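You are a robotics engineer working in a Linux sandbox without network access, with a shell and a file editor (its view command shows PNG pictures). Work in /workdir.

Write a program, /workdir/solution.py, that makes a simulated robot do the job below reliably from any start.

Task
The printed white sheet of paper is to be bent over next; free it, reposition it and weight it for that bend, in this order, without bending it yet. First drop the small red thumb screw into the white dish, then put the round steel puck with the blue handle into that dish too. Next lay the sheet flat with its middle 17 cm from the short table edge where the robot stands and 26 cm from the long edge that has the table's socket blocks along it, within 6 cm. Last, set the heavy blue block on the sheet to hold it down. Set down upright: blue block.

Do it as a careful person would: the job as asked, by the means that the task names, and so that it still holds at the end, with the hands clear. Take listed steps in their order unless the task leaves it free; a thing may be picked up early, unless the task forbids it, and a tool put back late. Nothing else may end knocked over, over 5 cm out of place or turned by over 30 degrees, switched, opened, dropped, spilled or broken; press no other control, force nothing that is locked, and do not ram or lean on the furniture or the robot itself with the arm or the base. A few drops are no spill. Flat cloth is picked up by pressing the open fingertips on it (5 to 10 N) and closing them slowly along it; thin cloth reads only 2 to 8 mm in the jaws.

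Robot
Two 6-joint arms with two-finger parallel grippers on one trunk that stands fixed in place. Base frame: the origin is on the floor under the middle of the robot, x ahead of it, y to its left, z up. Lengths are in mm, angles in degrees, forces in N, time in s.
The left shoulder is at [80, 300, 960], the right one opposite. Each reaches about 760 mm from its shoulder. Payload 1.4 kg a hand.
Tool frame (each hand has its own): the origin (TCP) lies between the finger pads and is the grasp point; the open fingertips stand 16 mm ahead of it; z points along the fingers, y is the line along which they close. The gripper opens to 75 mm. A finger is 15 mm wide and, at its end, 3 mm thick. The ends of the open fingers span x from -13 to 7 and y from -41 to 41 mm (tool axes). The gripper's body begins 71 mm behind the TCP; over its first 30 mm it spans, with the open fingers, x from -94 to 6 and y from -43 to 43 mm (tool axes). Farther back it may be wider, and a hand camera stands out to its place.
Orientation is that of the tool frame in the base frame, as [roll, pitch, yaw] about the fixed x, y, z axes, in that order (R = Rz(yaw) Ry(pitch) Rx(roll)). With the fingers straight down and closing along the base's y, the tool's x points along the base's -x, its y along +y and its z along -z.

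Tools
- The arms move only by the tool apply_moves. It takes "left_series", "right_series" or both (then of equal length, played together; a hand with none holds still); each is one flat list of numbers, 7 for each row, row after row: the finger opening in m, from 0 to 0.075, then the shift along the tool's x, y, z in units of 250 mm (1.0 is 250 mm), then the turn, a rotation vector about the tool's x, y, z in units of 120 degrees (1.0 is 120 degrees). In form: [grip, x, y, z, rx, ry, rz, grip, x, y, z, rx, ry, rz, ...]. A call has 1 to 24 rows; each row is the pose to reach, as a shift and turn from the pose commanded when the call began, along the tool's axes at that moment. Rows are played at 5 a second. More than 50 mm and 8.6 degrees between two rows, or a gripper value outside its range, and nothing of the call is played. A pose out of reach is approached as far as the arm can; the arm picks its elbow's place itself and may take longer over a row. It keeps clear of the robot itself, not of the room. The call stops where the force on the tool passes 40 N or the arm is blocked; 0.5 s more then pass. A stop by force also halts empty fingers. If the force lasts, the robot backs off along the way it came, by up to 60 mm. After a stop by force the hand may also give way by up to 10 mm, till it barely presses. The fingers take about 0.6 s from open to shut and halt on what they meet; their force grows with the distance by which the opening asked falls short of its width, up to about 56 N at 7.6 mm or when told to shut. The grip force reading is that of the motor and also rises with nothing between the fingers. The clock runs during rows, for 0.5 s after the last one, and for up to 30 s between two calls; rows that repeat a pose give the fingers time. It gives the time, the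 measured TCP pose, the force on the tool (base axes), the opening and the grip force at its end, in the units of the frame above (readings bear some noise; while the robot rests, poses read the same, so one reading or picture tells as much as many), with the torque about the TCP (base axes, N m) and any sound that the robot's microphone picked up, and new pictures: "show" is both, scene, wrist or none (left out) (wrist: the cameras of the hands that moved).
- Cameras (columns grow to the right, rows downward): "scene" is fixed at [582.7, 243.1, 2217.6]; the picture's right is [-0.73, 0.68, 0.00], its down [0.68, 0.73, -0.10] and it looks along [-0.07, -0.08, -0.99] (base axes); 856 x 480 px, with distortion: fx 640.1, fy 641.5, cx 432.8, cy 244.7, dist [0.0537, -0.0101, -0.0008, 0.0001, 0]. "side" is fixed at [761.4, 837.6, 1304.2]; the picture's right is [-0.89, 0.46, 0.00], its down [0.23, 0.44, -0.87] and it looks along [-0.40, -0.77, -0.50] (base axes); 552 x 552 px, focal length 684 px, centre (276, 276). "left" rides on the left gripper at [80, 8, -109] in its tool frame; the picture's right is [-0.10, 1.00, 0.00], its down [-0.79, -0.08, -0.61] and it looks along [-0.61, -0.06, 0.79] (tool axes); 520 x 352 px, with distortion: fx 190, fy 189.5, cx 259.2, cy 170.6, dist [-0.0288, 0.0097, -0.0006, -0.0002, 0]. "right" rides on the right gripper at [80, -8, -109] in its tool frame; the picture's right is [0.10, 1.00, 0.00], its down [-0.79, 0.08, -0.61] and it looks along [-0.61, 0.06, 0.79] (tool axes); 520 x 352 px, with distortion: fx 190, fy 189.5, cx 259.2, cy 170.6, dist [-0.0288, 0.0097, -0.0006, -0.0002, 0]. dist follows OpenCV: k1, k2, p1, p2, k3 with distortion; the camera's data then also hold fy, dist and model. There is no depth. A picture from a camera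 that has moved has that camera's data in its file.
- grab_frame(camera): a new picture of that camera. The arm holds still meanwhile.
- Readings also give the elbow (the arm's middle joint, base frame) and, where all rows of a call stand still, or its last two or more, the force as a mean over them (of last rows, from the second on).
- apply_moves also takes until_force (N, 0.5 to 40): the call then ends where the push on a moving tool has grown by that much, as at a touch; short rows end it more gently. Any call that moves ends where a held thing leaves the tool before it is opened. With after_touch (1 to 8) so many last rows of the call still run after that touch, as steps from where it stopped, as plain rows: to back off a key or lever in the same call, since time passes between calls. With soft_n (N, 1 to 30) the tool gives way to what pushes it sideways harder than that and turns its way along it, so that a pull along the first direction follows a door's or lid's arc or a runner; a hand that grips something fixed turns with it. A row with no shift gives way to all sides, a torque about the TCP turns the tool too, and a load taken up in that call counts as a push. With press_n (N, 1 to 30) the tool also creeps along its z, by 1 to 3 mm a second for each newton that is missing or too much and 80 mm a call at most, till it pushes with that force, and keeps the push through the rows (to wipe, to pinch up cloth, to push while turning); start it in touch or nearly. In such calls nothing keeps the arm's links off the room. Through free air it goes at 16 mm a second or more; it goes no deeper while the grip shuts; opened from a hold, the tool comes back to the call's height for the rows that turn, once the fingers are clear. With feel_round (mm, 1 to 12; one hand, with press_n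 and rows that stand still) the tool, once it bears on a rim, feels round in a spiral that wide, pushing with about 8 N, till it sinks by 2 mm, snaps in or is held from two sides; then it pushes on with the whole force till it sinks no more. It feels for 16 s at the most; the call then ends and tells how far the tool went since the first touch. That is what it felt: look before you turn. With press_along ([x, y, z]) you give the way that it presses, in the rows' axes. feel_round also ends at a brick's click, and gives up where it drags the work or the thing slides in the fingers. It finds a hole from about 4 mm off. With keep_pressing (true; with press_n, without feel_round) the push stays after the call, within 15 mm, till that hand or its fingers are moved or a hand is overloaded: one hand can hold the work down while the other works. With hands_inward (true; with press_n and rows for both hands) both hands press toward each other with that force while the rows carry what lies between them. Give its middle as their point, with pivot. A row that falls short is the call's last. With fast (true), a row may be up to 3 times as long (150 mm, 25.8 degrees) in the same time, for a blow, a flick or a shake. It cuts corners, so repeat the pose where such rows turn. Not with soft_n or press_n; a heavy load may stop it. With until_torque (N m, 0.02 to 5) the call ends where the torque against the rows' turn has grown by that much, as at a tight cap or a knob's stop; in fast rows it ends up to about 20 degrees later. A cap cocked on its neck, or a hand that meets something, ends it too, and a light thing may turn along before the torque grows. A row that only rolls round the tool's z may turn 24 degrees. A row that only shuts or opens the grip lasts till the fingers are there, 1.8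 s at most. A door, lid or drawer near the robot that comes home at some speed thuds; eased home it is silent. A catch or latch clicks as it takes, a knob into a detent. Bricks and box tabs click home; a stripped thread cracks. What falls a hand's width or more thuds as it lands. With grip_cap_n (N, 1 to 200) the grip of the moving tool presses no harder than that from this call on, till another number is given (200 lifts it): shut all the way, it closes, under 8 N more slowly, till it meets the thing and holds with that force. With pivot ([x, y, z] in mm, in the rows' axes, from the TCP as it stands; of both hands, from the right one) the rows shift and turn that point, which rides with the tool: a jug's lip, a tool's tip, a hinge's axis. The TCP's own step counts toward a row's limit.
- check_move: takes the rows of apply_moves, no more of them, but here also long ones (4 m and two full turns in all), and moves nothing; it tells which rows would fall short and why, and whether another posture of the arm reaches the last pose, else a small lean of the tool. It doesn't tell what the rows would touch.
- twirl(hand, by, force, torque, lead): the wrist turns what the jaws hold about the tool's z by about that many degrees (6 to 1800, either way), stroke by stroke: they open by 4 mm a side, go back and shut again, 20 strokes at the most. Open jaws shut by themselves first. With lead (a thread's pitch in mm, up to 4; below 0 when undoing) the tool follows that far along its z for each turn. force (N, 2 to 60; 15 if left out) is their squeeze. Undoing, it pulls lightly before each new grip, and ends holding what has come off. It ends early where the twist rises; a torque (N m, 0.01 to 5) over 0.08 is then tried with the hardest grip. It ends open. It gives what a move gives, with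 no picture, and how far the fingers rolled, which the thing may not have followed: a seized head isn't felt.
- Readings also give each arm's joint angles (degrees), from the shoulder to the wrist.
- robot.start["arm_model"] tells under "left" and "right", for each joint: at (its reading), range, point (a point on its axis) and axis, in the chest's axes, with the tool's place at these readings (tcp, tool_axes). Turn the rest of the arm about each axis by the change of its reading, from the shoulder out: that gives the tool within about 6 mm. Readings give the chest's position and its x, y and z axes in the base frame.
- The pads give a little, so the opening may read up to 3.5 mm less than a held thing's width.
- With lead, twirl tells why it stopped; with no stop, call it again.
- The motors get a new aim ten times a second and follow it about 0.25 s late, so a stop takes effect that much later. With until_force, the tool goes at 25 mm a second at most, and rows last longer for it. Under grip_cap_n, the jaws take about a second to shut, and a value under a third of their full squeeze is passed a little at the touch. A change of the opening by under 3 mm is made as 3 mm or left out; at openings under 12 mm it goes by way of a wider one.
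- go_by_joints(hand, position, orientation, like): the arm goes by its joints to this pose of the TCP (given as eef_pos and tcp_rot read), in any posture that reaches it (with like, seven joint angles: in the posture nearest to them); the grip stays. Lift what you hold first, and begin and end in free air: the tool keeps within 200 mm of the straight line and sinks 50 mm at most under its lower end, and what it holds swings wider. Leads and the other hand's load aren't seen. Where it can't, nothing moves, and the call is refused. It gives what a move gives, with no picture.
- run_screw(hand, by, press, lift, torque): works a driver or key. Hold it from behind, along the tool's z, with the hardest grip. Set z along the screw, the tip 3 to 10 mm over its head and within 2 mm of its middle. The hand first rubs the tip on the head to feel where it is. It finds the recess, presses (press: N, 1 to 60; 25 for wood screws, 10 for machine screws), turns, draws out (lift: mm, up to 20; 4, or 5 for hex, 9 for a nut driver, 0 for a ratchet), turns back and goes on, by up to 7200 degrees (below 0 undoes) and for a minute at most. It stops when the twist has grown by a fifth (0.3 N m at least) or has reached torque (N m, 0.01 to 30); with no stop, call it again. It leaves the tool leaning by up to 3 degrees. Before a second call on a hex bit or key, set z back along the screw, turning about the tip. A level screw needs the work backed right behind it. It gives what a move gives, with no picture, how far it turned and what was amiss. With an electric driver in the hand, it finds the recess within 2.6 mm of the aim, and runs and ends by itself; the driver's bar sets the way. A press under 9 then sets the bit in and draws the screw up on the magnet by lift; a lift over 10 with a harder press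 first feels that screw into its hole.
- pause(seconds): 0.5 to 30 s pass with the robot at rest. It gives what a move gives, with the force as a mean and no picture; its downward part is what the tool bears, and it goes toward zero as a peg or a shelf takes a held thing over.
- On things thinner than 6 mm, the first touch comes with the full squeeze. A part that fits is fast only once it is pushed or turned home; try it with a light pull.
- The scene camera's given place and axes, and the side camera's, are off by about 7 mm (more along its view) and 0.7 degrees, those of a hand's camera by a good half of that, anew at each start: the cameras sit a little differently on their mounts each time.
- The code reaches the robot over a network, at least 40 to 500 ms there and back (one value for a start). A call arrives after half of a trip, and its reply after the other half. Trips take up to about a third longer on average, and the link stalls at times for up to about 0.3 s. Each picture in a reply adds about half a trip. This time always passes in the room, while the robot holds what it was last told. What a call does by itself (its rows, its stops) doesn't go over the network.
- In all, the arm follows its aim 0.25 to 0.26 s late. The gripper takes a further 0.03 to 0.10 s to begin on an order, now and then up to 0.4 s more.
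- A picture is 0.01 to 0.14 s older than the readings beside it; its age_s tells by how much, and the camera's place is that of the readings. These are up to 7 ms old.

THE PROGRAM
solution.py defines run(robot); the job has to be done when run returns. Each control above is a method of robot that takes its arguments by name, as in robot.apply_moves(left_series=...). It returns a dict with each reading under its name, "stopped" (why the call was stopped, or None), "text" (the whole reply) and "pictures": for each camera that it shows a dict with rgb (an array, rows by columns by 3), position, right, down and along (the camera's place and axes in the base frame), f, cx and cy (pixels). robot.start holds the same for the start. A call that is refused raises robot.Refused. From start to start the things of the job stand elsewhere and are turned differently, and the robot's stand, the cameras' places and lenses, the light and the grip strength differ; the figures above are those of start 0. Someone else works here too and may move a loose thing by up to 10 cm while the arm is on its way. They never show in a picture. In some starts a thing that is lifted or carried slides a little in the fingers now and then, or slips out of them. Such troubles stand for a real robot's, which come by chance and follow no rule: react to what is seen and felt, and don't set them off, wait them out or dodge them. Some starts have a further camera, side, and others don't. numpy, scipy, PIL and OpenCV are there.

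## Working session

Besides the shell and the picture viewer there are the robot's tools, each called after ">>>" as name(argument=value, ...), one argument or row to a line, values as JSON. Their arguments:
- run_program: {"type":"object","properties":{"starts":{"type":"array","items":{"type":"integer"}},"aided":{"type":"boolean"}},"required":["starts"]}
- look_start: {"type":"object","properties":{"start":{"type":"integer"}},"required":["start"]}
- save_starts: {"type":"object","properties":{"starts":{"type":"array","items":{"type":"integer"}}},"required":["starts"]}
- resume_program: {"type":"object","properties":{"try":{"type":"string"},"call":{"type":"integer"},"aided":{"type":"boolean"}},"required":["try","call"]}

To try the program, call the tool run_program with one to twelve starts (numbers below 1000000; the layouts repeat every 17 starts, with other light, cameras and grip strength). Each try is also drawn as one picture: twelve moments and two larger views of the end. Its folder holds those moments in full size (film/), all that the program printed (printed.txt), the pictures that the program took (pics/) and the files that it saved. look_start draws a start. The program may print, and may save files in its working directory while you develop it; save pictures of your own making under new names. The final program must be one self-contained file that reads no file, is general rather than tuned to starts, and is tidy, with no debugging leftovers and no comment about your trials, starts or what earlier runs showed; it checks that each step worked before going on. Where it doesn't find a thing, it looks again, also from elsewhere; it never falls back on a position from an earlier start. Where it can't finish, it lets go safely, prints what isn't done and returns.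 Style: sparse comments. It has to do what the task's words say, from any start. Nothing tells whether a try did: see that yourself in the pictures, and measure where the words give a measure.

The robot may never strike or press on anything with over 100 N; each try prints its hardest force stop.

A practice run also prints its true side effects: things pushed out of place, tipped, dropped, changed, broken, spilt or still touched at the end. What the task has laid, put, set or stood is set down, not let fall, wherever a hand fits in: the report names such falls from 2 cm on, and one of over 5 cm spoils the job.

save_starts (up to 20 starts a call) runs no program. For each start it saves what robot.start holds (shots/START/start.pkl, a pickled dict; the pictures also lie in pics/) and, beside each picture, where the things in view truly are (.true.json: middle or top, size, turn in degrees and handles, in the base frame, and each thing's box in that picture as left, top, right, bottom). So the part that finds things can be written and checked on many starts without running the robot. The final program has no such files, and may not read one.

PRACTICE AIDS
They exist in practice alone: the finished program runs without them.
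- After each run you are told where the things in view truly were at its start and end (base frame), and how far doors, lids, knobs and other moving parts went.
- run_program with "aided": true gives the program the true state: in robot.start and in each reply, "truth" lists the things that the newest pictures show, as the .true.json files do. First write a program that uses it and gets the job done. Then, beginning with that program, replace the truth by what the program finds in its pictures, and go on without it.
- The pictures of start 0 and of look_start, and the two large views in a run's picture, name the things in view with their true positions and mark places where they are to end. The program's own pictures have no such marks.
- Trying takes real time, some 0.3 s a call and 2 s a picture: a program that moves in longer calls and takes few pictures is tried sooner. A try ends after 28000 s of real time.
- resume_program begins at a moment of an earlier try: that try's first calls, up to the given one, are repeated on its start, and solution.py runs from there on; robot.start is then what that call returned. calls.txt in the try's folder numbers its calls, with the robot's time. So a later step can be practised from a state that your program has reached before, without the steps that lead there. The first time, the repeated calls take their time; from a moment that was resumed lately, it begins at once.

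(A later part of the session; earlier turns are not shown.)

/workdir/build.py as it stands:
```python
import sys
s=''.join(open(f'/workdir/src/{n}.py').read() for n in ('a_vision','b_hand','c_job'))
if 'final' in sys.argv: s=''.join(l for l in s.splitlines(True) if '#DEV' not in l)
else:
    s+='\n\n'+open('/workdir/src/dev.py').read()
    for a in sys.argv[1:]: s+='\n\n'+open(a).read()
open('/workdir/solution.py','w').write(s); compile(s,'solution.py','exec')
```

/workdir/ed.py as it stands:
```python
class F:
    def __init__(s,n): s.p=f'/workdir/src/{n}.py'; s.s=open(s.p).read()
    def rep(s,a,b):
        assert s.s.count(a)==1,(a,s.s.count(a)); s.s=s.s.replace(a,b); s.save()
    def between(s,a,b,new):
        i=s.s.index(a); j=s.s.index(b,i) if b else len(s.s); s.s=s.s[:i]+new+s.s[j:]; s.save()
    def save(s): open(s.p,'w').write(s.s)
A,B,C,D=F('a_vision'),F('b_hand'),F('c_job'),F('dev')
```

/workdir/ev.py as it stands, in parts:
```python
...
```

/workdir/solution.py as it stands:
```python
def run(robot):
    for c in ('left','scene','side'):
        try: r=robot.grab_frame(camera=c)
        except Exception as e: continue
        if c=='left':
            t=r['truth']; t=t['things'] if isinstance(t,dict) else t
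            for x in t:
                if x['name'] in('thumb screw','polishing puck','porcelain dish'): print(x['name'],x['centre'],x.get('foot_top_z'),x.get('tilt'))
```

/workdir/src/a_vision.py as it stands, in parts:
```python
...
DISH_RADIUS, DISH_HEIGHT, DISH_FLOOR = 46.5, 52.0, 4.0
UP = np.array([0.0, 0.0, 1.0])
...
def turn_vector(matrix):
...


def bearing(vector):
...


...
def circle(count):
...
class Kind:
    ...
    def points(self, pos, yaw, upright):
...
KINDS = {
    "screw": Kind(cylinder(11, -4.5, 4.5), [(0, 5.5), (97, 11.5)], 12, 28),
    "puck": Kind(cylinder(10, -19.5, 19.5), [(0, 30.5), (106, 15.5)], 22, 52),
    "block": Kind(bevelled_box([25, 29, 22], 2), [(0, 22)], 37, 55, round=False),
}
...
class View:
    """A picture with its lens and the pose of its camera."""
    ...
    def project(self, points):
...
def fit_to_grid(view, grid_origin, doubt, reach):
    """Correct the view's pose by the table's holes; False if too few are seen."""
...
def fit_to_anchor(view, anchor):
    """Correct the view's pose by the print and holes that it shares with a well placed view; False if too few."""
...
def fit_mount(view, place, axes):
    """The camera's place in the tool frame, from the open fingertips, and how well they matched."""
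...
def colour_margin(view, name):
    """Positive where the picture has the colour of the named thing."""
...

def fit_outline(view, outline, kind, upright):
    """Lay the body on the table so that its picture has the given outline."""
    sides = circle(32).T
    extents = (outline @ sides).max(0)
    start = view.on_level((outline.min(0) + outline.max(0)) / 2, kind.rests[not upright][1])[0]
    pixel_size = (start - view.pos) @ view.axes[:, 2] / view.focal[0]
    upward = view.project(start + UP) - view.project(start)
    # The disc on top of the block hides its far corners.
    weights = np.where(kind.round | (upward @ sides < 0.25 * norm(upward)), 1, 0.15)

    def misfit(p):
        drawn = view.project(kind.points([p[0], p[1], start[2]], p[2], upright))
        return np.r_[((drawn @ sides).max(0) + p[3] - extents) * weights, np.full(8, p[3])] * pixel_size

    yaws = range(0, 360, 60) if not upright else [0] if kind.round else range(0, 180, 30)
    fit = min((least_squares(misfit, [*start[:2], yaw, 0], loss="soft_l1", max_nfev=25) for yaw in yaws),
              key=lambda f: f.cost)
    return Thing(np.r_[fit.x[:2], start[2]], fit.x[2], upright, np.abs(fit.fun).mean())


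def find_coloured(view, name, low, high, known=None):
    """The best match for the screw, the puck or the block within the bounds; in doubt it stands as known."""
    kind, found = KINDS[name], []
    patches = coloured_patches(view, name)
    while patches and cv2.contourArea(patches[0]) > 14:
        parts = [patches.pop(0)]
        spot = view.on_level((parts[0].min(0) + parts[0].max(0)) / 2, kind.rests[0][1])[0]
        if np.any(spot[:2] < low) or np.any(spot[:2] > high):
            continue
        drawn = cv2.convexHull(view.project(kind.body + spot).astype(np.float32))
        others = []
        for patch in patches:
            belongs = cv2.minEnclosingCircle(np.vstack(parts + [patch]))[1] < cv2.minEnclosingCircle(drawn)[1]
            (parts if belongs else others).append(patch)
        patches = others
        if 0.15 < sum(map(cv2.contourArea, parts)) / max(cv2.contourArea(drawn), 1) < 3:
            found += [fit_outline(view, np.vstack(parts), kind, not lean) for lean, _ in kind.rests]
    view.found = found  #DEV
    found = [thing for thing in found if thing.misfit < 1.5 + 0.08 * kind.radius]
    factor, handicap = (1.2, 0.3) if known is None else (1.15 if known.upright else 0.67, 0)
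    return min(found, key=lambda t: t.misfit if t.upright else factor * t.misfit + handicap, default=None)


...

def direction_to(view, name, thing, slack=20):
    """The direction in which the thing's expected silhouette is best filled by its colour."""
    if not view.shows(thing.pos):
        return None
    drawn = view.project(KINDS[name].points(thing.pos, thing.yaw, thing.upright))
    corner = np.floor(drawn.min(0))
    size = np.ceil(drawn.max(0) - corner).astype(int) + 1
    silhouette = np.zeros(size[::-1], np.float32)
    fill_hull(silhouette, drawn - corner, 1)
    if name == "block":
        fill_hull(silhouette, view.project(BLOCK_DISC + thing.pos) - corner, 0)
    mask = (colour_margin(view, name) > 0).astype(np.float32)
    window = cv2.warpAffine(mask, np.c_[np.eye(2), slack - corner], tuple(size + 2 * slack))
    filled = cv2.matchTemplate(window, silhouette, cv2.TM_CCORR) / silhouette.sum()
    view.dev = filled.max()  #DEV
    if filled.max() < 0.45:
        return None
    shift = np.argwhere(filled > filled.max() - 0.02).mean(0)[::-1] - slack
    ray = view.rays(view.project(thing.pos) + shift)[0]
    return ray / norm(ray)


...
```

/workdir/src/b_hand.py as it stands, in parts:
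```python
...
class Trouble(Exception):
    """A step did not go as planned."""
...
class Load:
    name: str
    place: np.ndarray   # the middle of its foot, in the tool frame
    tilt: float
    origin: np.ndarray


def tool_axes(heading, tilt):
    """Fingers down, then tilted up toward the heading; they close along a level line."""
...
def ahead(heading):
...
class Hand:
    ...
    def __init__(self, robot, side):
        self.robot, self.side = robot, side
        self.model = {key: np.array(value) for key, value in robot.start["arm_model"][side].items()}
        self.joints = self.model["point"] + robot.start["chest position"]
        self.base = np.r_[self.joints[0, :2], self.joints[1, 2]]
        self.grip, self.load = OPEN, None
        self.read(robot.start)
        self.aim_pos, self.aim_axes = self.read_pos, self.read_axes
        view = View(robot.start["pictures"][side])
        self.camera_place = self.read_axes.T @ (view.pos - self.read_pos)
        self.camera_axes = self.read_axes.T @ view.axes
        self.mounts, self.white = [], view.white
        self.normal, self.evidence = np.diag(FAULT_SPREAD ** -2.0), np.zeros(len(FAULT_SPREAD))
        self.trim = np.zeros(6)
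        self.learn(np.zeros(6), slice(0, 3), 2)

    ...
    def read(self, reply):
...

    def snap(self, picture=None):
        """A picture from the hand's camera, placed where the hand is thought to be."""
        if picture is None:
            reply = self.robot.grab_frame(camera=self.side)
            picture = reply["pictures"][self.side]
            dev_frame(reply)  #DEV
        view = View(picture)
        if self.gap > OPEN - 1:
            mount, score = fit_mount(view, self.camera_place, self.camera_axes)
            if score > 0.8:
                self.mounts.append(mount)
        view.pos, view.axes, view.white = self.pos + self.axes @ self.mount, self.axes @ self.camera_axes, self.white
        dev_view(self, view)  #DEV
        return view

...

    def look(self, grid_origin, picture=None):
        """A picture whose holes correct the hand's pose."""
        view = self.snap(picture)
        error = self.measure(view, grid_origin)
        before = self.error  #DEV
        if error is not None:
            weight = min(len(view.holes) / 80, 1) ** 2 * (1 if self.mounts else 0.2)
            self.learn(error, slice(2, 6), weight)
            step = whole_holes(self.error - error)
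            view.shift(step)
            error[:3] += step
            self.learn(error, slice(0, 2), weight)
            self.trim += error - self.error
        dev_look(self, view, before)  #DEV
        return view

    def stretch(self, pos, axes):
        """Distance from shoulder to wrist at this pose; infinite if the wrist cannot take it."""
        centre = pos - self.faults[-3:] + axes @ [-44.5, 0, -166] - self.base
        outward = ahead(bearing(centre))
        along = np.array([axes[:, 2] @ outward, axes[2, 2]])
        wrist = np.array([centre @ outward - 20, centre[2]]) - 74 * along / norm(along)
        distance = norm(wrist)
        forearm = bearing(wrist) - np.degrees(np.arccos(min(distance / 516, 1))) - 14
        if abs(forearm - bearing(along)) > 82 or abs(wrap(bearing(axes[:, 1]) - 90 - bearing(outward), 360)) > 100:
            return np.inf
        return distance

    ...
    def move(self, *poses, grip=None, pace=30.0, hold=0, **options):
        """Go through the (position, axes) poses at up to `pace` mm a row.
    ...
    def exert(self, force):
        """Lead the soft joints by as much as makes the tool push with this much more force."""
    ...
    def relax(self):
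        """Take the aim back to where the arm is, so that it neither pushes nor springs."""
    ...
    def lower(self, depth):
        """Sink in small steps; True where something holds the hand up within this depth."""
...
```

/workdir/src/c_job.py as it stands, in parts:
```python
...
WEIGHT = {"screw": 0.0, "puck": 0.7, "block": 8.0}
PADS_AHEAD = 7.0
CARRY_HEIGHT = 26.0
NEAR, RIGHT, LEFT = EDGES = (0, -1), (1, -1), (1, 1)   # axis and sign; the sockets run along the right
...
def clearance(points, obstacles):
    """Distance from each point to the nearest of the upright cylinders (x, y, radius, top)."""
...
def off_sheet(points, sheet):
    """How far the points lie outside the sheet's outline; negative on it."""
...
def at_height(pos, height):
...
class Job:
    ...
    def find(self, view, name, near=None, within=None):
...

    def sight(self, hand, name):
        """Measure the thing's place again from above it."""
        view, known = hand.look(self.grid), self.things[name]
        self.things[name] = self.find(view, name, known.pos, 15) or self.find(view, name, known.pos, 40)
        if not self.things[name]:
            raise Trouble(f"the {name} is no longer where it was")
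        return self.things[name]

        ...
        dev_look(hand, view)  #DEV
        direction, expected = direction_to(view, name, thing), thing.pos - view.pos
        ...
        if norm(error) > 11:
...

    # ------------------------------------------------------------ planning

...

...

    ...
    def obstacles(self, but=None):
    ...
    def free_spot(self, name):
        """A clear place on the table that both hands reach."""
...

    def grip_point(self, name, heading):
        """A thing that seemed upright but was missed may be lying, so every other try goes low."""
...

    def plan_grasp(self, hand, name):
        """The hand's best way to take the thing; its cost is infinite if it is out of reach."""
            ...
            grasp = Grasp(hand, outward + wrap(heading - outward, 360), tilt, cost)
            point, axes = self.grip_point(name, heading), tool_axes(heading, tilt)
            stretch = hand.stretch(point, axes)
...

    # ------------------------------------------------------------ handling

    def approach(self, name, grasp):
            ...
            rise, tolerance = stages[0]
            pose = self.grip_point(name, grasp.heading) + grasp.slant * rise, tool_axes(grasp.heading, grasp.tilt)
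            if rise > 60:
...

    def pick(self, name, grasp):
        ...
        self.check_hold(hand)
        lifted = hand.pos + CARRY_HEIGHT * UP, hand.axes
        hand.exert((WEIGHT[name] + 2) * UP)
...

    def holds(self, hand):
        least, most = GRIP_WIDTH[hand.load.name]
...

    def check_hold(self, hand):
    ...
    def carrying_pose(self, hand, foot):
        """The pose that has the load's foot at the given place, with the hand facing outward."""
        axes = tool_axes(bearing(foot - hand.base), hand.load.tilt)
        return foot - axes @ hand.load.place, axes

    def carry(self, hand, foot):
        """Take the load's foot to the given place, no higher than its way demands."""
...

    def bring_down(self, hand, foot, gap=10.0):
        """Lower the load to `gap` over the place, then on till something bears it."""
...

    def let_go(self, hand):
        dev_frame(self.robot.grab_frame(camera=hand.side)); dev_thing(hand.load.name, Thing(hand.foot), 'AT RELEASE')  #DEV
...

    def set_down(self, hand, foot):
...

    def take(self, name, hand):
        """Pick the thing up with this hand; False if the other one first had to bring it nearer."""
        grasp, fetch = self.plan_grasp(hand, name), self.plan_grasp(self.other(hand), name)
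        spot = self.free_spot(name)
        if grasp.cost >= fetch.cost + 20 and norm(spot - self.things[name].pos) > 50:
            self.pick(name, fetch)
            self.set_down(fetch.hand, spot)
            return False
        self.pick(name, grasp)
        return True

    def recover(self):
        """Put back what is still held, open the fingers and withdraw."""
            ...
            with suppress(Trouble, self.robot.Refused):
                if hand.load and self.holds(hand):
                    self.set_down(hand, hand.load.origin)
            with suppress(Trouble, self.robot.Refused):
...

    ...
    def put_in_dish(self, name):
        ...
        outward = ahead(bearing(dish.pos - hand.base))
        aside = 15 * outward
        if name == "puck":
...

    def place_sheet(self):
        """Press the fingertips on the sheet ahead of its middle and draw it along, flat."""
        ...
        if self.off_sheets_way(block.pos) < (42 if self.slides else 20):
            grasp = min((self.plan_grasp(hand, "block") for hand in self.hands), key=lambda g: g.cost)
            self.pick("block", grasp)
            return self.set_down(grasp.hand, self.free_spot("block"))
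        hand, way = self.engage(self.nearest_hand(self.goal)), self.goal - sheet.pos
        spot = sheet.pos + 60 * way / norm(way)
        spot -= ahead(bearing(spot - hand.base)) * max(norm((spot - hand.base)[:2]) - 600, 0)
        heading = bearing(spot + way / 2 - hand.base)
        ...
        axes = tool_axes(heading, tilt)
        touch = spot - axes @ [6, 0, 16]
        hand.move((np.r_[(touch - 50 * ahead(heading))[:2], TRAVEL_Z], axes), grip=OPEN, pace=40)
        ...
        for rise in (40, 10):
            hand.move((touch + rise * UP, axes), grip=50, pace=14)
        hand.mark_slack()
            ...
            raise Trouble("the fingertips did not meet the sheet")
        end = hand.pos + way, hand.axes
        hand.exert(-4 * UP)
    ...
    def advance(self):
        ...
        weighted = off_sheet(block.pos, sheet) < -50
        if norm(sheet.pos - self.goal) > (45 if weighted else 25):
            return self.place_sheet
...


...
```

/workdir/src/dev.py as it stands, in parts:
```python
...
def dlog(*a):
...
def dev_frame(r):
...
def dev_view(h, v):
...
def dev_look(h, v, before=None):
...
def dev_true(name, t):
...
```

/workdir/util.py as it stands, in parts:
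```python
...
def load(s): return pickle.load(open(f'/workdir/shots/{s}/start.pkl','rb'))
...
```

```bash
cd /workdir && python3 - <<'E'
from ed import *
A.between('    upward = view.project(start + UP)','\n    def misfit(p)','''    upward = (view.project(start + UP) - view.project(start)) @ sides * pixel_size
    # Seen at a slant, the block's disc hides its far corners and the puck's steel mirrors its handle.
    unsure = upward > 0.3 if name == "block" else (upward < -0.5) & (name == "puck" and upright)
    weights = np.where(unsure, 0.15, 1)
''')
A.rep('''def fit_outline(view, outline, kind, upright):
    """Lay the body on the table so that its picture has the given outline."""
    sides = circle(32).T
''','''def fit_outline(view, outline, name, upright):
    """Lay the body on the table so that its picture has the given outline."""
    kind, sides = KINDS[name], circle(32).T
''')
A.rep('fit_outline(view, np.vstack(parts), kind, not lean)','fit_outline(view, np.vstack(parts), name, not lean)')
A.rep('''    mask = (colour_margin(view, name) > 0).astype(np.float32)
''','''    mask = ndimage.binary_fill_holes(colour_margin(view, name) > 0).astype(np.float32)
''')
A.rep('def direction_to(view, name, thing, slack=20):','def direction_to(view, name, thing, visible=1.0, slack=20):')
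A.rep('if filled.max() < 0.45:','if filled.max() < 0.6 * visible - 0.2:')

B.rep('''    origin: np.ndarray
''','''    origin: np.ndarray
    aloft: bool = False
''')
B.rep('self.mounts, self.white = [], view.white','self.mounts, self.white, self.anchor = [], view.white, view')
B.between('    def snap(self','    def look(self','''    def place(self, view):
        """Put the view where the hand's camera is thought to be."""
        view.pos, view.axes, view.white = self.pos + self.axes @ self.mount, self.axes @ self.camera_axes, self.white
        return view

    def snap(self, picture=None):
        if picture is None:
            reply = self.robot.grab_frame(camera=self.side)
            picture = reply["pictures"][self.side]
            dev_frame(reply)  #DEV
        view = View(picture)
        if self.gap > OPEN - 1:
            mount, score = fit_mount(view, self.camera_place, self.camera_axes)
            if score > 0.8:
                self.mounts.append(mount)
        dev_view(self, self.place(view))  #DEV
        return self.place(view)

    def error_in(self, view):
        axes = view.axes @ self.camera_axes.T
        return np.r_[view.pos - axes @ self.mount - self.read_pos, turn_vector(axes @ self.read_axes.T)]

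    def measure(self, view, grid_origin):
        """The error of the readings, up to whole holes; None if the view shows too few of them."""
        if not any(fit_to_grid(view, grid_origin, doubt, 450) for doubt in (4, 11)):
            return None
        self.white = view.white
        return self.error_in(view)

''')
B.rep('''        view = self.snap(picture)
        error = self.measure''','''        view = self.anchor = self.snap(picture)
        error = self.measure''')
B.rep('''    def stretch(self, pos, axes):''','''    def follow(self):
        """A picture that corrects the hand's pose by what it shares with the one before."""
        view = self.snap()
        before = self.error  #DEV
        if fit_to_anchor(view, self.anchor):
            step = self.error_in(view) - self.error
            if norm(step[:3]) < 12 and norm(step[3:]) < 2:
                self.trim += step
        self.anchor = self.place(view)
        self.dev = (view.dev, (self.error - before)[:3])  #DEV
        return view

    def stretch(self, pos, axes):''')

C.rep('PADS_AHEAD = 7.0\n','')
C.between('    def sight(self','    # ------------------------------------------------------------ planning','''    def visible_share(self, view, name):
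        """How much of the thing no other thing hides from this view."""
        if name not in KINDS:
            return 1.0
        thing = self.things[name]
        lines = np.linspace(KINDS[name].points(thing.pos, thing.yaw, thing.upright), view.pos, 40)
        return np.mean(clearance(lines.reshape(-1, 3), self.obstacles(name)).reshape(40, -1).min(0) > 0)

    def sight(self, hand, name):
        """Measure the thing's place again from above it, unless it is partly hidden."""
        view, known = hand.look(self.grid), self.things[name]
        if self.visible_share(view, name) == 1:
            self.things[name] = self.find(view, name, known.pos, 15) or self.find(view, name, known.pos, 40)
        if not self.things[name]:
            raise Trouble(f"the {name} is no longer where it was")
        return self.things[name]

    def steer(self, hand, name):
        """Check from close by that the thing is still there, and trim the hand by the direction to it."""
        view, thing = hand.follow(), self.things[name]
        dev_look(hand, view)  #DEV
        visible, expected = self.visible_share(view, name), thing.pos - view.pos
        direction = direction_to(view, name, thing, visible)
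        error = np.full(3, np.inf) if direction is None else (expected - direction * norm(expected)) * (visible == 1)
        dlog('      p%d steer' % DEV['pics'], *hand.dev, error, 'fill %.2f vis %.2f' % (view.dev if np.isscalar(view.dev) else 0, visible), dev_true(name, thing))  #DEV
        if norm(error) > 11:
            raise Trouble(f"the {name} has moved")
        hand.trim[:3] += error

''')
C.between('    def grip_point(self','    def plan_grasp','''    def grip_point(self, name, grasp):
        """Where the TCP goes to have the thing amid the pads; after a miss it goes deeper or lower."""
        thing, misses = self.things[name], self.misses[name]
        low = not thing.upright or name == "screw" and misses % 2
        short = (7 if low or name == "screw" else 12 - 0.25 * grasp.tilt) + (0, -6, 4)[misses % 3]
        return at_height(thing.pos - short * ahead(grasp.heading), 21 if low else GRIP_HEIGHT[name])

''')
C.rep('self.grip_point(name, heading), tool_axes','self.grip_point(name, grasp), tool_axes')
C.s=C.s.replace('self.grip_point(name, grasp.heading)','self.grip_point(name, grasp)'); C.save()
C.between('        lifted = hand.pos + CARRY_HEIGHT * UP, hand.axes','    def holds','''        self.lift(hand)

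    def lift(self, hand):
        lifted = hand.pos + CARRY_HEIGHT * UP, hand.axes
        hand.exert((WEIGHT[hand.load.name] + 2) * UP)
        for _ in range(6):
            hand.move(lifted, pace=10)
            self.check_hold(hand)
            if hand.pos[2] > lifted[0][2] - 8:
                hand.load.aloft = True
                return
        raise Trouble(f"the {hand.load.name} did not come up")

''')
C.between('        axes = tool_axes(bearing(foot - hand.base), hand.load.tilt)','    def carry(','''        turns = [tool_axes(bearing(foot - hand.base), hand.load.tilt + more) for more in range(0, 25, 2)]
        poses = [(foot - axes @ hand.load.place, axes) for axes in turns]
        return min(poses, key=lambda pose: max(hand.stretch(*pose), ARM_STRETCH + 2))

''')
C.between('    def bring_down(self','    def let_go','''    def bring_down(self, hand, foot, gap=10.0, slant=UP):
        """Lower the load at a slant to `gap` over the place, then straight on till something bears it."""
        for rise in (22, 0):
            if hand.foot[2] > foot[2] + gap + rise + 5:
                hand.move(self.carrying_pose(hand, foot + gap * UP + rise * slant), pace=10)
        self.check_hold(hand)
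        hand.load.aloft = False
        if not hand.lower(hand.foot[2] - foot[2] + 20):
            raise Trouble(f"nothing bears the {hand.load.name}")
        hand.relax()
        if hand.foot[2] > foot[2] + 39:
            self.lift(hand)
            raise Trouble(f"something is in the {hand.load.name}'s way")

''')
C.between('    def take(self','    def recover','''    def take(self, name, hand):
        """Pick the thing up with this hand; False if it first had to be brought nearer."""
        grasp, spot = self.plan_grasp(hand, name), self.free_spot(name)
        easiest = self.easiest_grasp(name)
        if (grasp.tilt > 42 or grasp.cost > easiest.cost + 20) and norm(spot - self.things[name].pos) > 60:
            self.pick(name, easiest)
            self.set_down(easiest.hand, spot)
            return False
        self.pick(name, grasp)
        return True

''')
C.rep('''    # ------------------------------------------------------------ handling
''','''    def easiest_grasp(self, name):
        return min((self.plan_grasp(hand, name) for hand in self.hands), key=lambda grasp: grasp.cost)

    # ------------------------------------------------------------ handling
''')
C.rep('''                if hand.load and self.holds(hand):
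                    self.set_down(hand, hand.load.origin)''','''                if hand.load and self.holds(hand) and hand.load.aloft:
                    self.set_down(hand, hand.load.origin)''')
C.between('        aside = 15 * outward','    def place_sheet','''        aside = 14 * outward
        if name == "puck":
            away = (dish.pos - screw.pos) * [1, 1, 0] - outward
            aside = 17 * away / norm(away)
        self.carry(hand, dish.pos + 24 * UP - 25 * outward)
        foot = at_height(self.sight(hand, "dish").pos + aside, DISH_FLOOR)
        gap, slant = 18, UP - aside / 60
        hand.move(self.carrying_pose(hand, foot + gap * UP + 42 * slant), pace=12)
        self.bring_down(hand, foot, gap, slant)
        self.let_go(hand)

''')
C.rep('''            grasp = min((self.plan_grasp(hand, "block") for hand in self.hands), key=lambda g: g.cost)
''','''            grasp = self.easiest_grasp("block")
''')
C.rep('''        spot = sheet.pos + 60 * way / norm(way)
''','''        line = sheet.pos + np.arange(0, 100, 5)[:, None] * way / norm(way)
        spot = line[off_sheet(line, sheet) < -50][-1]
''')
C.rep('touch = spot - axes @ [6, 0, 16]','touch = spot - axes @ [12, 0, 16]')
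C.rep('grip=50, pace=14)','grip=36, pace=14)')
C.rep('end = hand.pos + way, hand.axes','end = hand.pos + way - 10 * ahead(heading), hand.axes  # the tips creep outward as they let go')
C.rep('(45 if weighted else 25)','(45 if weighted else 28)')
E
python3 t13.py | head -19; python3 ev.py puck 011_start{16,0,22,15,17,19} ; python3 ev.py block 011_start{16,0,22} 010_start12
```

```text
2 block none [np.float64(5.581237042796862)]
screw
  80
  [-1.01 -0.32  0.11 -1.37  1.  ]
  [-0.86 -0.09  0.15 -1.3   1.  ]
  [-0.4   0.18  0.25 -0.78  1.  ]
  [-0.03  0.46  0.44 -0.19  1.  ]
  [0.1  0.64 0.53 0.02 1.  ]
puck
  80
  [-1.22 -0.89  0.14 -4.67  1.  ]
  [-0.88 -0.68  0.21 -4.34  1.  ]
  [-0.17  0.22  0.36 -2.78  1.  ]
  [ 0.62  0.86  0.58 -1.17  1.  ]
  [ 1.43  1.27  0.73 -0.54  1.  ]
block
  79
  [-0.72 -1.12  0.5  -3.13  1.  ]
  [-0.64 -0.25  0.6  -2.34  1.  ]
011_start16 11 h131 [-0.   1.1] yaw 85 True tilt 0 [0.39, 2.84] fill 0.97
011_start0 12 h169 [ 0.8 -0. ] yaw 15 True tilt 0 [0.38, 1.6] fill 0.95
011_start22 12 h137 [1.6 1.9] yaw -71 True tilt 0 [0.32, 2.31] fill 0.98
011_start22 18 h190 [-1.9 -1.1] yaw -88 True tilt 0 [0.23, 0.68] fill 0.86
011_start15 11 h197 [-1.1 -0.1] yaw -27 True tilt 1 [0.28, 0.78] fill 0.87
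011_start17 12 h174 [ 2.6 -0.4] yaw 13 True tilt 0 [0.49, 1.89] fill 0.89
011_start19 11 h186 [-1.2 -0.8] yaw 86 True tilt 0 [0.17, 1.02] fill 0.89
011_start16 20 h161 [2.5 1.2] yaw 1 True tilt 0 [0.79] fill 0.87
011_start16 26 h188 [2.  0.8] yaw 1 True tilt 0 [0.51] fill 0.88
011_start0 24 h149 [2.  0.5] yaw -1 True tilt 0 [0.57] fill 0.92
011_start0 31 h237 [ 0.4 -0.2] yaw -0 True tilt 0 [0.42] fill 0.85
011_start0 32 h187 [2.3 0.7] yaw -0 True tilt 0 [0.48] fill 0.88
011_start22 29 h129 [3.6 0.6] yaw -0 True tilt 0 [0.43] fill 0.91
011_start22 35 h171 [1.2 0.2] yaw 1 True tilt 0 [0.7] fill 0.87
010_start12 20 h118 [7.3 2.6] yaw 2 True tilt 0 [0.71] fill 0.86
```

```bash
cd /workdir && python3 build.py && python3 -m pyflakes solution.py 2>/dev/null | head; cat > sm.py <<'E'
# summary of runs: sm.py prefix
import sys,glob,re,numpy as np
for R in sorted(glob.glob(f'/workdir/runs/{sys.argv[1]}*'),key=lambda r:int(r.split('start')[-1])):
    L=open(R+'/log.txt').read()
    vec=lambda s:np.array(s.split(),float)
    picks=' '.join(f'{m[0][0]}{m[1][0].upper()}{m[2]}' for m in re.findall(r'PICK (\w+) (\w+) \S+ (\d+)',L))
    inn=[np.abs(vec(m)[:2]).max() for m in re.findall(r'innov \[(.*?)\]',L)]
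    fills=[float(f) for f in re.findall(r'fill (\S+)',L)]
    tr=re.findall(r'steer \((\d+), (\d+)\) \[(.*?)\] \[(.*?)\]',L)
    lost=sum(not vec(t[2]).any() for t in tr)+len(fills)-len(tr)
    rel=' '.join(f'{n[0]}:{np.abs(vec(e)).max():.0f}/{vec(z)[0]-800:.0f}/{t}' for n,e,z,t in re.findall(r'AT RELEASE (\w+) .*err \[(.*?)\] z \[(.*?)\] tilt (\d+)',L))
    dish=[float(x) for x in re.findall(r'\[(\S+) 0\.\] dish',L)]
    m=re.findall(r'look p\d+ .* m (\d+)',L)
    print(R.split('start')[-1],picks,'| inn %.0f'%max(inn),'nofix',L.count(' no err'),'fill %.2f'%min(fills),'lost',lost,'dir %.0f'%max([np.linalg.norm(vec(t[3])) for t in tr] or [0]),'dish',min(dish or [0]),'m0' if '0' in m[-3:] else '','|',rel)
E
```

```text
(no output)
```

>>> run_program(
  starts=[11,16,24,25,26,27,28,29,30,31,32,33],
  aided=true,
)

```text
start 11: the program ran to its end; ended at 353 s after 189 calls; force stops 0; side effects: none; picture: runs/013_start11/film.png
truly, at the start (base frame, mm): thumb screw middle [532.0, -21.0, 814.0], turned 150.0 degrees; porcelain dish middle [567.0, 338.0, 826.0], turned -175.0 degrees; polishing puck middle [576.0, -131.0, 825.0], turned 28.0 degrees; data sheet middle [600.0, 0.0, 800.0], its own corners [[528.0, -167.0, 800.0], [734.0, -123.0, 800.0], [672.0, 167.0, 800.0], [466.0, 123.0, 800.0]], 100% lying open; riser block middle [669.0, 287.0, 827.0], turned -95.0 degrees
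truly, at the end (base frame, mm): thumb screw middle [598.0, 367.0, 818.0], turned 173.0 degrees; porcelain dish middle [581.0, 368.0, 826.0], turned 171.0 degrees; polishing puck middle [568.0, 365.0, 834.0], turned 89.0 degrees; data sheet middle [599.0, -195.0, 800.0], its own corners [[505.0, -351.0, 800.0], [715.0, -335.0, 800.0], [693.0, -39.0, 800.0], [484.0, -55.0, 800.0]], 100% lying open; riser block middle [594.0, -198.0, 828.0], turned -171.0 degrees
truly, parts that move: first detector console power switch turns from -7 (shut) to 7 (open) degrees: -7 at the start, -7 to -7 on the way, -7 at the end; first detector console store button slides from 0 (shut) to 3 (open) mm: -0 at the start, -0 to -0 on the way, -0 at the end; first detector console clear button slides from 0 (shut) to 3 (open) mm: -0 at the start, -0 to -0 on the way, -0 at the end; first detector console bias knob turns from 0 (shut) to 165 (open) degrees: 0 at the start, 0 to 0 on the way, 0 at the end; first detector console lamp knob turns from 0 (shut) to 220 (open) degrees: 0 at the start, 0 to 0 on the way, 0 at the end; first detector console sensor knob turns from 0 (shut) to 165 (open) degrees: 0 at the start, 0 to 0 on the way, 0 at the end
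Trouble: the right arm stopped: stopped in row 10 (right hand): the held thing left the tool; the commanded pose is now the measured one
Trouble: the left arm stopped: stopped in row 6 (left hand): the held thing left the tool; the commanded pose is now the measured one
The job is done.

start 16: the program ran to its end; ended at 321 s after 185 calls; force stops 0; side effects: none; picture: runs/013_start16/film.png
truly, at the start (base frame, mm): thumb screw middle [542.0, 95.0, 814.0], turned 149.0 degrees; porcelain dish middle [522.0, 242.0, 826.0], turned -171.0 degrees; polishing puck middle [661.0, 3.0, 825.0], turned 99.0 degrees; data sheet middle [550.0, 0.0, 800.0], its own corners [[478.0, -167.0, 800.0], [684.0, -123.0, 800.0], [622.0, 167.0, 801.0], [416.0, 123.0, 800.0]], 100% lying open; riser block middle [670.0, 297.0, 827.0], turned 91.0 degrees
truly, at the end (base frame, mm): thumb screw middle [590.0, 308.0, 818.0], turned 165.0 degrees; porcelain dish middle [573.0, 308.0, 826.0], turned -173.0 degrees; polishing puck middle [560.0, 307.0, 836.0], turned 136.0 degrees; data sheet middle [552.0, -194.0, 800.0], its own corners [[484.0, -362.0, 800.0], [688.0, -315.0, 800.0], [621.0, -25.0, 800.0], [417.0, -73.0, 800.0]], 100% lying open; riser block middle [670.0, 297.0, 827.0], turned 91.0 degrees
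truly, parts that move: first detector console power switch turns from -7 (shut) to 7 (open) degrees: -7 at the start, -7 to -7 on the way, -7 at the end; first detector console store button slides from 0 (shut) to 3 (open) mm: -0 at the start, -0 to -0 on the way, -0 at the end; first detector console lamp knob turns from 0 (shut) to 220 (open) degrees: 0 at the start, 0 to 0 on the way, 0 at the end; first detector console clear button slides from 0 (shut) to 3 (open) mm: -0 at the start, -0 to -0 on the way, -0 at the end; first detector console bias knob turns from 0 (shut) to 165 (open) degrees: 0 at the start, 0 to 0 on the way, 0 at the end; first detector console sensor knob turns from 0 (shut) to 165 (open) degrees: 0 at the start, 0 to 0 on the way, 0 at the end
Trouble: the dish is no longer where it was
Trouble: the left arm stopped: stopped in row 6 (left hand): the held thing left the tool; the commanded pose is now the measured one
Trouble: the block has moved
Trouble: the block has moved
Trouble: the block has moved
Trouble: the block has moved
Trouble: the block has moved
Not done: set the block upright on the sheet

start 24: the program ran to its end; ended at 236 s after 145 calls; force stops 0; side effects: none; picture: runs/013_start24/film.png
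truly, at the start (base frame, mm): thumb screw middle [509.0, -15.0, 814.0], turned 173.0 degrees; porcelain dish middle [487.0, 299.0, 826.0], turned -64.0 degrees; polishing puck middle [481.0, -97.0, 825.0], turned 92.0 degrees; data sheet middle [550.0, -50.0, 800.0], its own corners [[478.0, -217.0, 800.0], [684.0, -173.0, 800.0], [622.0, 117.0, 800.0], [416.0, 73.0, 800.0]], 100% lying open; riser block middle [668.0, 151.0, 827.0], turned -97.0 degrees
truly, at the end (base frame, mm): thumb screw middle [504.0, 300.0, 818.0], turned -156.0 degrees; porcelain dish middle [487.0, 299.0, 826.0], turned -64.0 degrees; polishing puck middle [473.0, 298.0, 834.0], turned 138.0 degrees; data sheet middle [551.0, -242.0, 800.0], its own corners [[483.0, -411.0, 800.0], [687.0, -363.0, 800.0], [619.0, -73.0, 800.0], [415.0, -122.0, 800.0]], 100% lying open; riser block middle [552.0, -240.0, 828.0], turned -174.0 degrees
truly, parts that move: first detector console power switch turns from -7 (shut) to 7 (open) degrees: -7 at the start, -7 to -7 on the way, -7 at the end; first detector console store button slides from 0 (shut) to 3 (open) mm: -0 at the start, -0 to -0 on the way, -0 at the end; first detector console clear button slides from 0 (shut) to 3 (open) mm: -0 at the start, -0 to -0 on the way, -0 at the end; first detector console lamp knob turns from 0 (shut) to 220 (open) degrees: 0 at the start, 0 to 0 on the way, 0 at the end; first detector console bias knob turns from 0 (shut) to 165 (open) degrees: 0 at the start, 0 to 0 on the way, 0 at the end
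The job is done.

start 25: the program ran to its end; ended at 405 s after 233 calls; force stops 0; side effects: none; picture: runs/013_start25/film.png
truly, at the start (base frame, mm): thumb screw middle [523.0, -36.0, 814.0], turned 7.0 degrees; porcelain dish middle [457.0, 314.0, 826.0], turned -59.0 degrees; polishing puck middle [646.0, 76.0, 825.0], turned -61.0 degrees; data sheet middle [550.0, 0.0, 800.0], its own corners [[478.0, -167.0, 800.0], [684.0, -123.0, 800.0], [622.0, 167.0, 800.0], [416.0, 123.0, 800.0]], 100% lying open; riser block middle [619.0, 357.0, 827.0], turned -151.0 degrees
truly, at the end (base frame, mm): thumb screw middle [477.0, 314.0, 818.0], turned 54.0 degrees; porcelain dish middle [460.0, 315.0, 826.0], turned -58.0 degrees; polishing puck middle [447.0, 316.0, 834.0], turned -39.0 degrees; data sheet middle [554.0, -192.0, 800.0], its own corners [[484.0, -359.0, 800.0], [689.0, -314.0, 800.0], [625.0, -24.0, 800.0], [420.0, -69.0, 800.0]], 100% lying open; riser block middle [554.0, -193.0, 828.0], turned 102.0 degrees
truly, parts that move: first detector console store button slides from 0 (shut) to 3 (open) mm: -0 at the start, -0 to -0 on the way, -0 at the end; first detector console power switch turns from -7 (shut) to 7 (open) degrees: -7 at the start, -7 to -7 on the way, -7 at the end; first detector console lamp knob turns from 0 (shut) to 220 (open) degrees: 0 at the start, 0 to 0 on the way, 0 at the end; first detector console clear button slides from 0 (shut) to 3 (open) mm: -0 at the start, -0 to -0 on the way, -0 at the end; first detector console bias knob turns from 0 (shut) to 165 (open) degrees: 0 at the start, 0 to 0 on the way, 0 at the end; first detector console sensor knob turns from 0 (shut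) to 165 (open) degrees: 0 at the start, 0 to 0 on the way, 0 at the end
Trouble: the left arm stopped: stopped in row 7 (left hand): the held thing left the tool; the commanded pose is now the measured one
Trouble: the left arm stopped: stopped in row 5 (left hand): the held thing left the tool; the commanded pose is now the measured one
Trouble: the left arm stopped: stopped in row 4 (left hand): the held thing left the tool; the commanded pose is now the measured one
Trouble: the left arm stopped: stopped in row 10 (left hand): the held thing left the tool; the commanded pose is now the measured one
The job is done.

start 26: the program ran to its end; ended at 258 s after 153 calls; force stops 0; side effects: none; picture: runs/013_start26/film.png
truly, at the start (base frame, mm): thumb screw middle [637.0, 146.0, 814.0], turned -50.0 degrees; porcelain dish middle [484.0, 266.0, 826.0], turned -43.0 degrees; polishing puck middle [579.0, -29.0, 825.0], turned -46.0 degrees; data sheet middle [600.0, 0.0, 800.0], its own corners [[528.0, -167.0, 800.0], [734.0, -123.0, 800.0], [672.0, 167.0, 800.0], [466.0, 123.0, 800.0]], 100% lying open; riser block middle [625.0, 308.0, 827.0], turned 131.0 degrees
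truly, at the end (base frame, mm): thumb screw middle [505.0, 262.0, 818.0], turned -51.0 degrees; porcelain dish middle [489.0, 266.0, 826.0], turned -44.0 degrees; polishing puck middle [476.0, 266.0, 836.0], turned -19.0 degrees; data sheet middle [600.0, -189.0, 800.0], its own corners [[532.0, -357.0, 800.0], [736.0, -309.0, 800.0], [668.0, -20.0, 800.0], [464.0, -68.0, 800.0]], 100% lying open; riser block middle [600.0, -185.0, 828.0], turned 12.0 degrees
truly, parts that move: first detector console power switch turns from -7 (shut) to 7 (open) degrees: -7 at the start, -7 to -7 on the way, -7 at the end; first detector console store button slides from 0 (shut) to 3 (open) mm: -0 at the start, -0 to -0 on the way, -0 at the end; first detector console lamp knob turns from 0 (shut) to 220 (open) degrees: 0 at the start, 0 to 0 on the way, 0 at the end; first detector console clear button slides from 0 (shut) to 3 (open) mm: -0 at the start, -0 to -0 on the way, -0 at the end; first detector console bias knob turns from 0 (shut) to 165 (open) degrees: 0 at the start, 0 to 0 on the way, 0 at the end; first detector console sensor knob turns from 0 (shut) to 165 (open) degrees: 0 at the start, 0 to 0 on the way, 0 at the end
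Trouble: the left arm stopped: stopped in row 2 (left hand): the held thing left the tool; the commanded pose is now the measured one
The job is done.

start 27: the program ran to its end; ended at 256 s after 163 calls; force stops 0; side effects: none; picture: runs/013_start27/film.png
truly, at the start (base frame, mm): thumb screw middle [479.0, -109.0, 814.0], turned 104.0 degrees; porcelain dish middle [440.0, 204.0, 826.0], turned 78.0 degrees; polishing puck middle [642.0, -124.0, 825.0], turned 122.0 degrees; data sheet middle [550.0, -50.0, 800.0], its own corners [[478.0, -217.0, 800.0], [684.0, -173.0, 800.0], [622.0, 117.0, 800.0], [416.0, 73.0, 800.0]], 100% lying open; riser block middle [601.0, 199.0, 827.0], turned 76.0 degrees
truly, at the end (base frame, mm): thumb screw middle [458.0, 199.0, 818.0], turned 141.0 degrees; porcelain dish middle [442.0, 204.0, 826.0], turned 77.0 degrees; polishing puck middle [428.0, 204.0, 834.0], turned 159.0 degrees; data sheet middle [545.0, -236.0, 800.0], its own corners [[477.0, -405.0, 800.0], [681.0, -357.0, 800.0], [614.0, -68.0, 800.0], [409.0, -116.0, 800.0]], 100% lying open; riser block middle [541.0, -232.0, 828.0], turned 6.0 degrees
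truly, parts that move: first detector console store button slides from 0 (shut) to 3 (open) mm: -0 at the start, -0 to -0 on the way, -0 at the end; first detector console clear button slides from 0 (shut) to 3 (open) mm: -0 at the start, -0 to -0 on the way, -0 at the end; first detector console power switch turns from -7 (shut) to 7 (open) degrees: -7 at the start, -7 to -7 on the way, -7 at the end; first detector console bias knob turns from 0 (shut) to 165 (open) degrees: 0 at the start, 0 to 0 on the way, 0 at the end; first detector console sensor knob turns from 0 (shut) to 165 (open) degrees: 0 at the start, 0 to 0 on the way, 0 at the end; first detector console lamp knob turns from 0 (shut) to 220 (open) degrees: 0 at the start, 0 to 0 on the way, 0 at the end
The job is done.

start 28: the program ran to its end; ended at 263 s after 172 calls; force stops 0; side effects: none; picture: runs/013_start28/film.png
truly, at the start (base frame, mm): thumb screw middle [532.0, -21.0, 814.0], turned 150.0 degrees; porcelain dish middle [567.0, 338.0, 826.0], turned -175.0 degrees; polishing puck middle [576.0, -131.0, 825.0], turned 28.0 degrees; data sheet middle [600.0, 0.0, 800.0], its own corners [[528.0, -167.0, 800.0], [734.0, -123.0, 800.0], [672.0, 167.0, 800.0], [466.0, 123.0, 800.0]], 100% lying open; riser block middle [669.0, 287.0, 827.0], turned -95.0 degrees
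truly, at the end (base frame, mm): thumb screw middle [588.0, 341.0, 818.0], turned -176.0 degrees; porcelain dish middle [571.0, 339.0, 826.0], turned -174.0 degrees; polishing puck middle [558.0, 337.0, 836.0], turned 80.0 degrees; data sheet middle [599.0, -196.0, 800.0], its own corners [[533.0, -366.0, 800.0], [736.0, -315.0, 800.0], [664.0, -27.0, 800.0], [461.0, -77.0, 800.0]], 100% lying open; riser block middle [596.0, -200.0, 828.0], turned -170.0 degrees
truly, parts that move: first detector console power switch turns from -7 (shut) to 7 (open) degrees: -7 at the start, -7 to -7 on the way, -7 at the end; first detector console store button slides from 0 (shut) to 3 (open) mm: -0 at the start, -0 to -0 on the way, -0 at the end; first detector console clear button slides from 0 (shut) to 3 (open) mm: -0 at the start, -0 to -0 on the way, -0 at the end; first detector console bias knob turns from 0 (shut) to 165 (open) degrees: 0 at the start, 0 to 0 on the way, 0 at the end; first detector console sensor knob turns from 0 (shut) to 165 (open) degrees: 0 at the start, 0 to 0 on the way, 0 at the end; first detector console lamp knob turns from 0 (shut) to 220 (open) degrees: 0 at the start, 0 to 0 on the way, 0 at the end
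The job is done.

start 29: the program ran to its end; ended at 206 s after 116 calls; force stops 0; side effects: none; picture: runs/013_start29/film.png
truly, at the start (base frame, mm): thumb screw middle [436.0, 4.0, 814.0], turned 35.0 degrees; porcelain dish middle [505.0, 337.0, 826.0], turned 6.0 degrees; polishing puck middle [577.0, -8.0, 825.0], turned -67.0 degrees; data sheet middle [550.0, 0.0, 800.0], its own corners [[478.0, -167.0, 800.0], [684.0, -123.0, 800.0], [622.0, 167.0, 800.0], [416.0, 123.0, 800.0]], 100% lying open; riser block middle [497.0, 205.0, 827.0], turned -20.0 degrees
truly, at the end (base frame, mm): thumb screw middle [522.0, 339.0, 818.0], turned 74.0 degrees; porcelain dish middle [506.0, 337.0, 826.0], turned 6.0 degrees; polishing puck middle [493.0, 336.0, 836.0], turned -32.0 degrees; data sheet middle [542.0, -186.0, 800.0], its own corners [[475.0, -356.0, 800.0], [679.0, -305.0, 800.0], [608.0, -17.0, 800.0], [404.0, -67.0, 800.0]], 100% lying open; riser block middle [537.0, -184.0, 828.0], turned -78.0 degrees
truly, parts that move: first detector console clear button slides from 0 (shut) to 3 (open) mm: -0 at the start, -0 to -0 on the way, -0 at the end; first detector console store button slides from 0 (shut) to 3 (open) mm: -0 at the start, -0 to -0 on the way, -0 at the end; first detector console power switch turns from -7 (shut) to 7 (open) degrees: -7 at the start, -7 to -7 on the way, -7 at the end; first detector console lamp knob turns from 0 (shut) to 220 (open) degrees: 0 at the start, 0 to 0 on the way, 0 at the end; first detector console bias knob turns from 0 (shut) to 165 (open) degrees: 0 at the start, 0 to 0 on the way, 0 at the end; first detector console sensor knob turns from 0 (shut) to 165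 (open) degrees: 0 at the start, 0 to 0 on the way, 0 at the end
Trouble: the block is no longer where it was
The job is done.

start 30: the program ran to its end; ended at 279 s after 161 calls; force stops 0; side effects: none; picture: runs/013_start30/film.png
truly, at the start (base frame, mm): thumb screw middle [607.0, 30.0, 814.0], turned -173.0 degrees; porcelain dish middle [436.0, 236.0, 826.0], turned -172.0 degrees; polishing puck middle [593.0, -103.0, 825.0], turned -147.0 degrees; data sheet middle [550.0, 0.0, 800.0], its own corners [[478.0, -167.0, 800.0], [684.0, -123.0, 800.0], [622.0, 167.0, 800.0], [416.0, 123.0, 800.0]], 100% lying open; riser block middle [584.0, 250.0, 827.0], turned -70.0 degrees
truly, at the end (base frame, mm): thumb screw middle [456.0, 231.0, 818.0], turned -170.0 degrees; porcelain dish middle [440.0, 236.0, 826.0], turned -173.0 degrees; polishing puck middle [427.0, 238.0, 834.0], turned -106.0 degrees; data sheet middle [549.0, -192.0, 800.0], its own corners [[481.0, -360.0, 800.0], [685.0, -312.0, 800.0], [617.0, -23.0, 800.0], [413.0, -71.0, 800.0]], 100% lying open; riser block middle [545.0, -190.0, 828.0], turned -168.0 degrees
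truly, parts that move: first detector console clear button slides from 0 (shut) to 3 (open) mm: -0 at the start, -0 to -0 on the way, -0 at the end; first detector console power switch turns from -7 (shut) to 7 (open) degrees: -7 at the start, -7 to -7 on the way, -7 at the end; first detector console store button slides from 0 (shut) to 3 (open) mm: -0 at the start, -0 to -0 on the way, -0 at the end; first detector console lamp knob turns from 0 (shut) to 220 (open) degrees: 0 at the start, 0 to 0 on the way, 0 at the end; first detector console bias knob turns from 0 (shut) to 165 (open) degrees: 0 at the start, 0 to 0 on the way, 0 at the end; first detector console sensor knob turns from 0 (shut) to 165 (open) degrees: 0 at the start, 0 to 0 on the way, 0 at the end
The job is done.

start 31: the program ran to its end; ended at 240 s after 145 calls; force stops 0; side effects: none; picture: runs/013_start31/film.png
truly, at the start (base frame, mm): thumb screw middle [523.0, 104.0, 814.0], turned -172.0 degrees; porcelain dish middle [451.0, 286.0, 826.0], turned 173.0 degrees; polishing puck middle [596.0, 18.0, 825.0], turned 40.0 degrees; data sheet middle [550.0, 0.0, 800.0], its own corners [[478.0, -167.0, 800.0], [684.0, -123.0, 800.0], [622.0, 167.0, 800.0], [416.0, 123.0, 800.0]], 100% lying open; riser block middle [552.0, 341.0, 827.0], turned -104.0 degrees
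truly, at the end (base frame, mm): thumb screw middle [467.0, 285.0, 818.0], turned -160.0 degrees; porcelain dish middle [450.0, 286.0, 826.0], turned 173.0 degrees; polishing puck middle [437.0, 286.0, 836.0], turned 68.0 degrees; data sheet middle [554.0, -185.0, 800.0], its own corners [[484.0, -354.0, 800.0], [689.0, -307.0, 800.0], [623.0, -17.0, 800.0], [418.0, -64.0, 800.0]], 100% lying open; riser block middle [551.0, -183.0, 828.0], turned -166.0 degrees
truly, parts that move: first detector console power switch turns from -7 (shut) to 7 (open) degrees: -7 at the start, -7 to -7 on the way, -7 at the end; first detector console store button slides from 0 (shut) to 3 (open) mm: -0 at the start, -0 to -0 on the way, -0 at the end; first detector console lamp knob turns from 0 (shut) to 220 (open) degrees: 0 at the start, 0 to 0 on the way, 0 at the end; first detector console clear button slides from 0 (shut) to 3 (open) mm: -0 at the start, -0 to -0 on the way, -0 at the end; first detector console bias knob turns from 0 (shut) to 165 (open) degrees: 0 at the start, 0 to 0 on the way, 0 at the end; first detector console sensor knob turns from 0 (shut) to 165 (open) degrees: 0 at the start, 0 to 0 on the way, 0 at the end
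The job is done.

start 32: the program ran to its end; ended at 210 s after 136 calls; force stops 0; side effects: none; picture: runs/013_start32/film.png
truly, at the start (base frame, mm): thumb screw middle [566.0, 83.0, 814.0], turned -133.0 degrees; porcelain dish middle [466.0, 339.0, 826.0], turned -179.0 degrees; polishing puck middle [528.0, 147.0, 825.0], turned -124.0 degrees; data sheet middle [550.0, 0.0, 800.0], its own corners [[478.0, -167.0, 800.0], [684.0, -123.0, 800.0], [622.0, 167.0, 801.0], [416.0, 123.0, 800.0]], 100% lying open; riser block middle [637.0, 226.0, 827.0], turned -150.0 degrees
truly, at the end (base frame, mm): thumb screw middle [483.0, 341.0, 818.0], turned -90.0 degrees; porcelain dish middle [467.0, 339.0, 826.0], turned -178.0 degrees; polishing puck middle [453.0, 338.0, 836.0], turned -101.0 degrees; data sheet middle [555.0, -194.0, 800.0], its own corners [[483.0, -361.0, 800.0], [688.0, -317.0, 800.0], [627.0, -26.0, 800.0], [421.0, -70.0, 800.0]], 100% lying open; riser block middle [554.0, -192.0, 828.0], turned -169.0 degrees
truly, parts that move: first detector console clear button slides from 0 (shut) to 3 (open) mm: -0 at the start, -0 to -0 on the way, -0 at the end; first detector console power switch turns from -7 (shut) to 7 (open) degrees: -7 at the start, -7 to -7 on the way, -7 at the end; first detector console store button slides from 0 (shut) to 3 (open) mm: -0 at the start, -0 to -0 on the way, -0 at the end; first detector console lamp knob turns from 0 (shut) to 220 (open) degrees: 0 at the start, 0 to 0 on the way, 0 at the end; first detector console bias knob turns from 0 (shut) to 165 (open) degrees: 0 at the start, 0 to 0 on the way, 0 at the end; first detector console sensor knob turns from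 0 (shut) to 165 (open) degrees: 0 at the start, 0 to 0 on the way, 0 at the end
The job is done.

start 33: the program ran to its end; ended at 301 s after 165 calls; force stops 0; side effects: none; picture: runs/013_start33/film.png
truly, at the start (base frame, mm): thumb screw middle [542.0, 95.0, 814.0], turned 149.0 degrees; porcelain dish middle [522.0, 242.0, 826.0], turned -171.0 degrees; polishing puck middle [661.0, 3.0, 825.0], turned 99.0 degrees; data sheet middle [550.0, 0.0, 800.0], its own corners [[478.0, -167.0, 800.0], [684.0, -123.0, 800.0], [622.0, 167.0, 801.0], [416.0, 123.0, 800.0]], 100% lying open; riser block middle [670.0, 297.0, 827.0], turned 91.0 degrees
truly, at the end (base frame, mm): thumb screw middle [538.0, 242.0, 818.0], turned 157.0 degrees; porcelain dish middle [521.0, 242.0, 826.0], turned -172.0 degrees; polishing puck middle [508.0, 242.0, 834.0], turned 123.0 degrees; data sheet middle [552.0, -192.0, 800.0], its own corners [[481.0, -360.0, 800.0], [686.0, -315.0, 800.0], [623.0, -25.0, 800.0], [418.0, -69.0, 800.0]], 100% lying open; riser block middle [551.0, -192.0, 828.0], turned 11.0 degrees
truly, parts that move: first detector console clear button slides from 0 (shut) to 3 (open) mm: -0 at the start, -0 to -0 on the way, -0 at the end; first detector console power switch turns from -7 (shut) to 7 (open) degrees: -7 at the start, -7 to -7 on the way, -7 at the end; first detector console store button slides from 0 (shut) to 3 (open) mm: -0 at the start, -0 to -0 on the way, -0 at the end; first detector console lamp knob turns from 0 (shut) to 220 (open) degrees: 0 at the start, 0 to 0 on the way, 0 at the end; first detector console bias knob turns from 0 (shut) to 165 (open) degrees: 0 at the start, 0 to 0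 on the way, 0 at the end; first detector console sensor knob turns from 0 (shut) to 165 (open) degrees: 0 at the start, 0 to 0 on the way, 0 at the end
The job is done.
```

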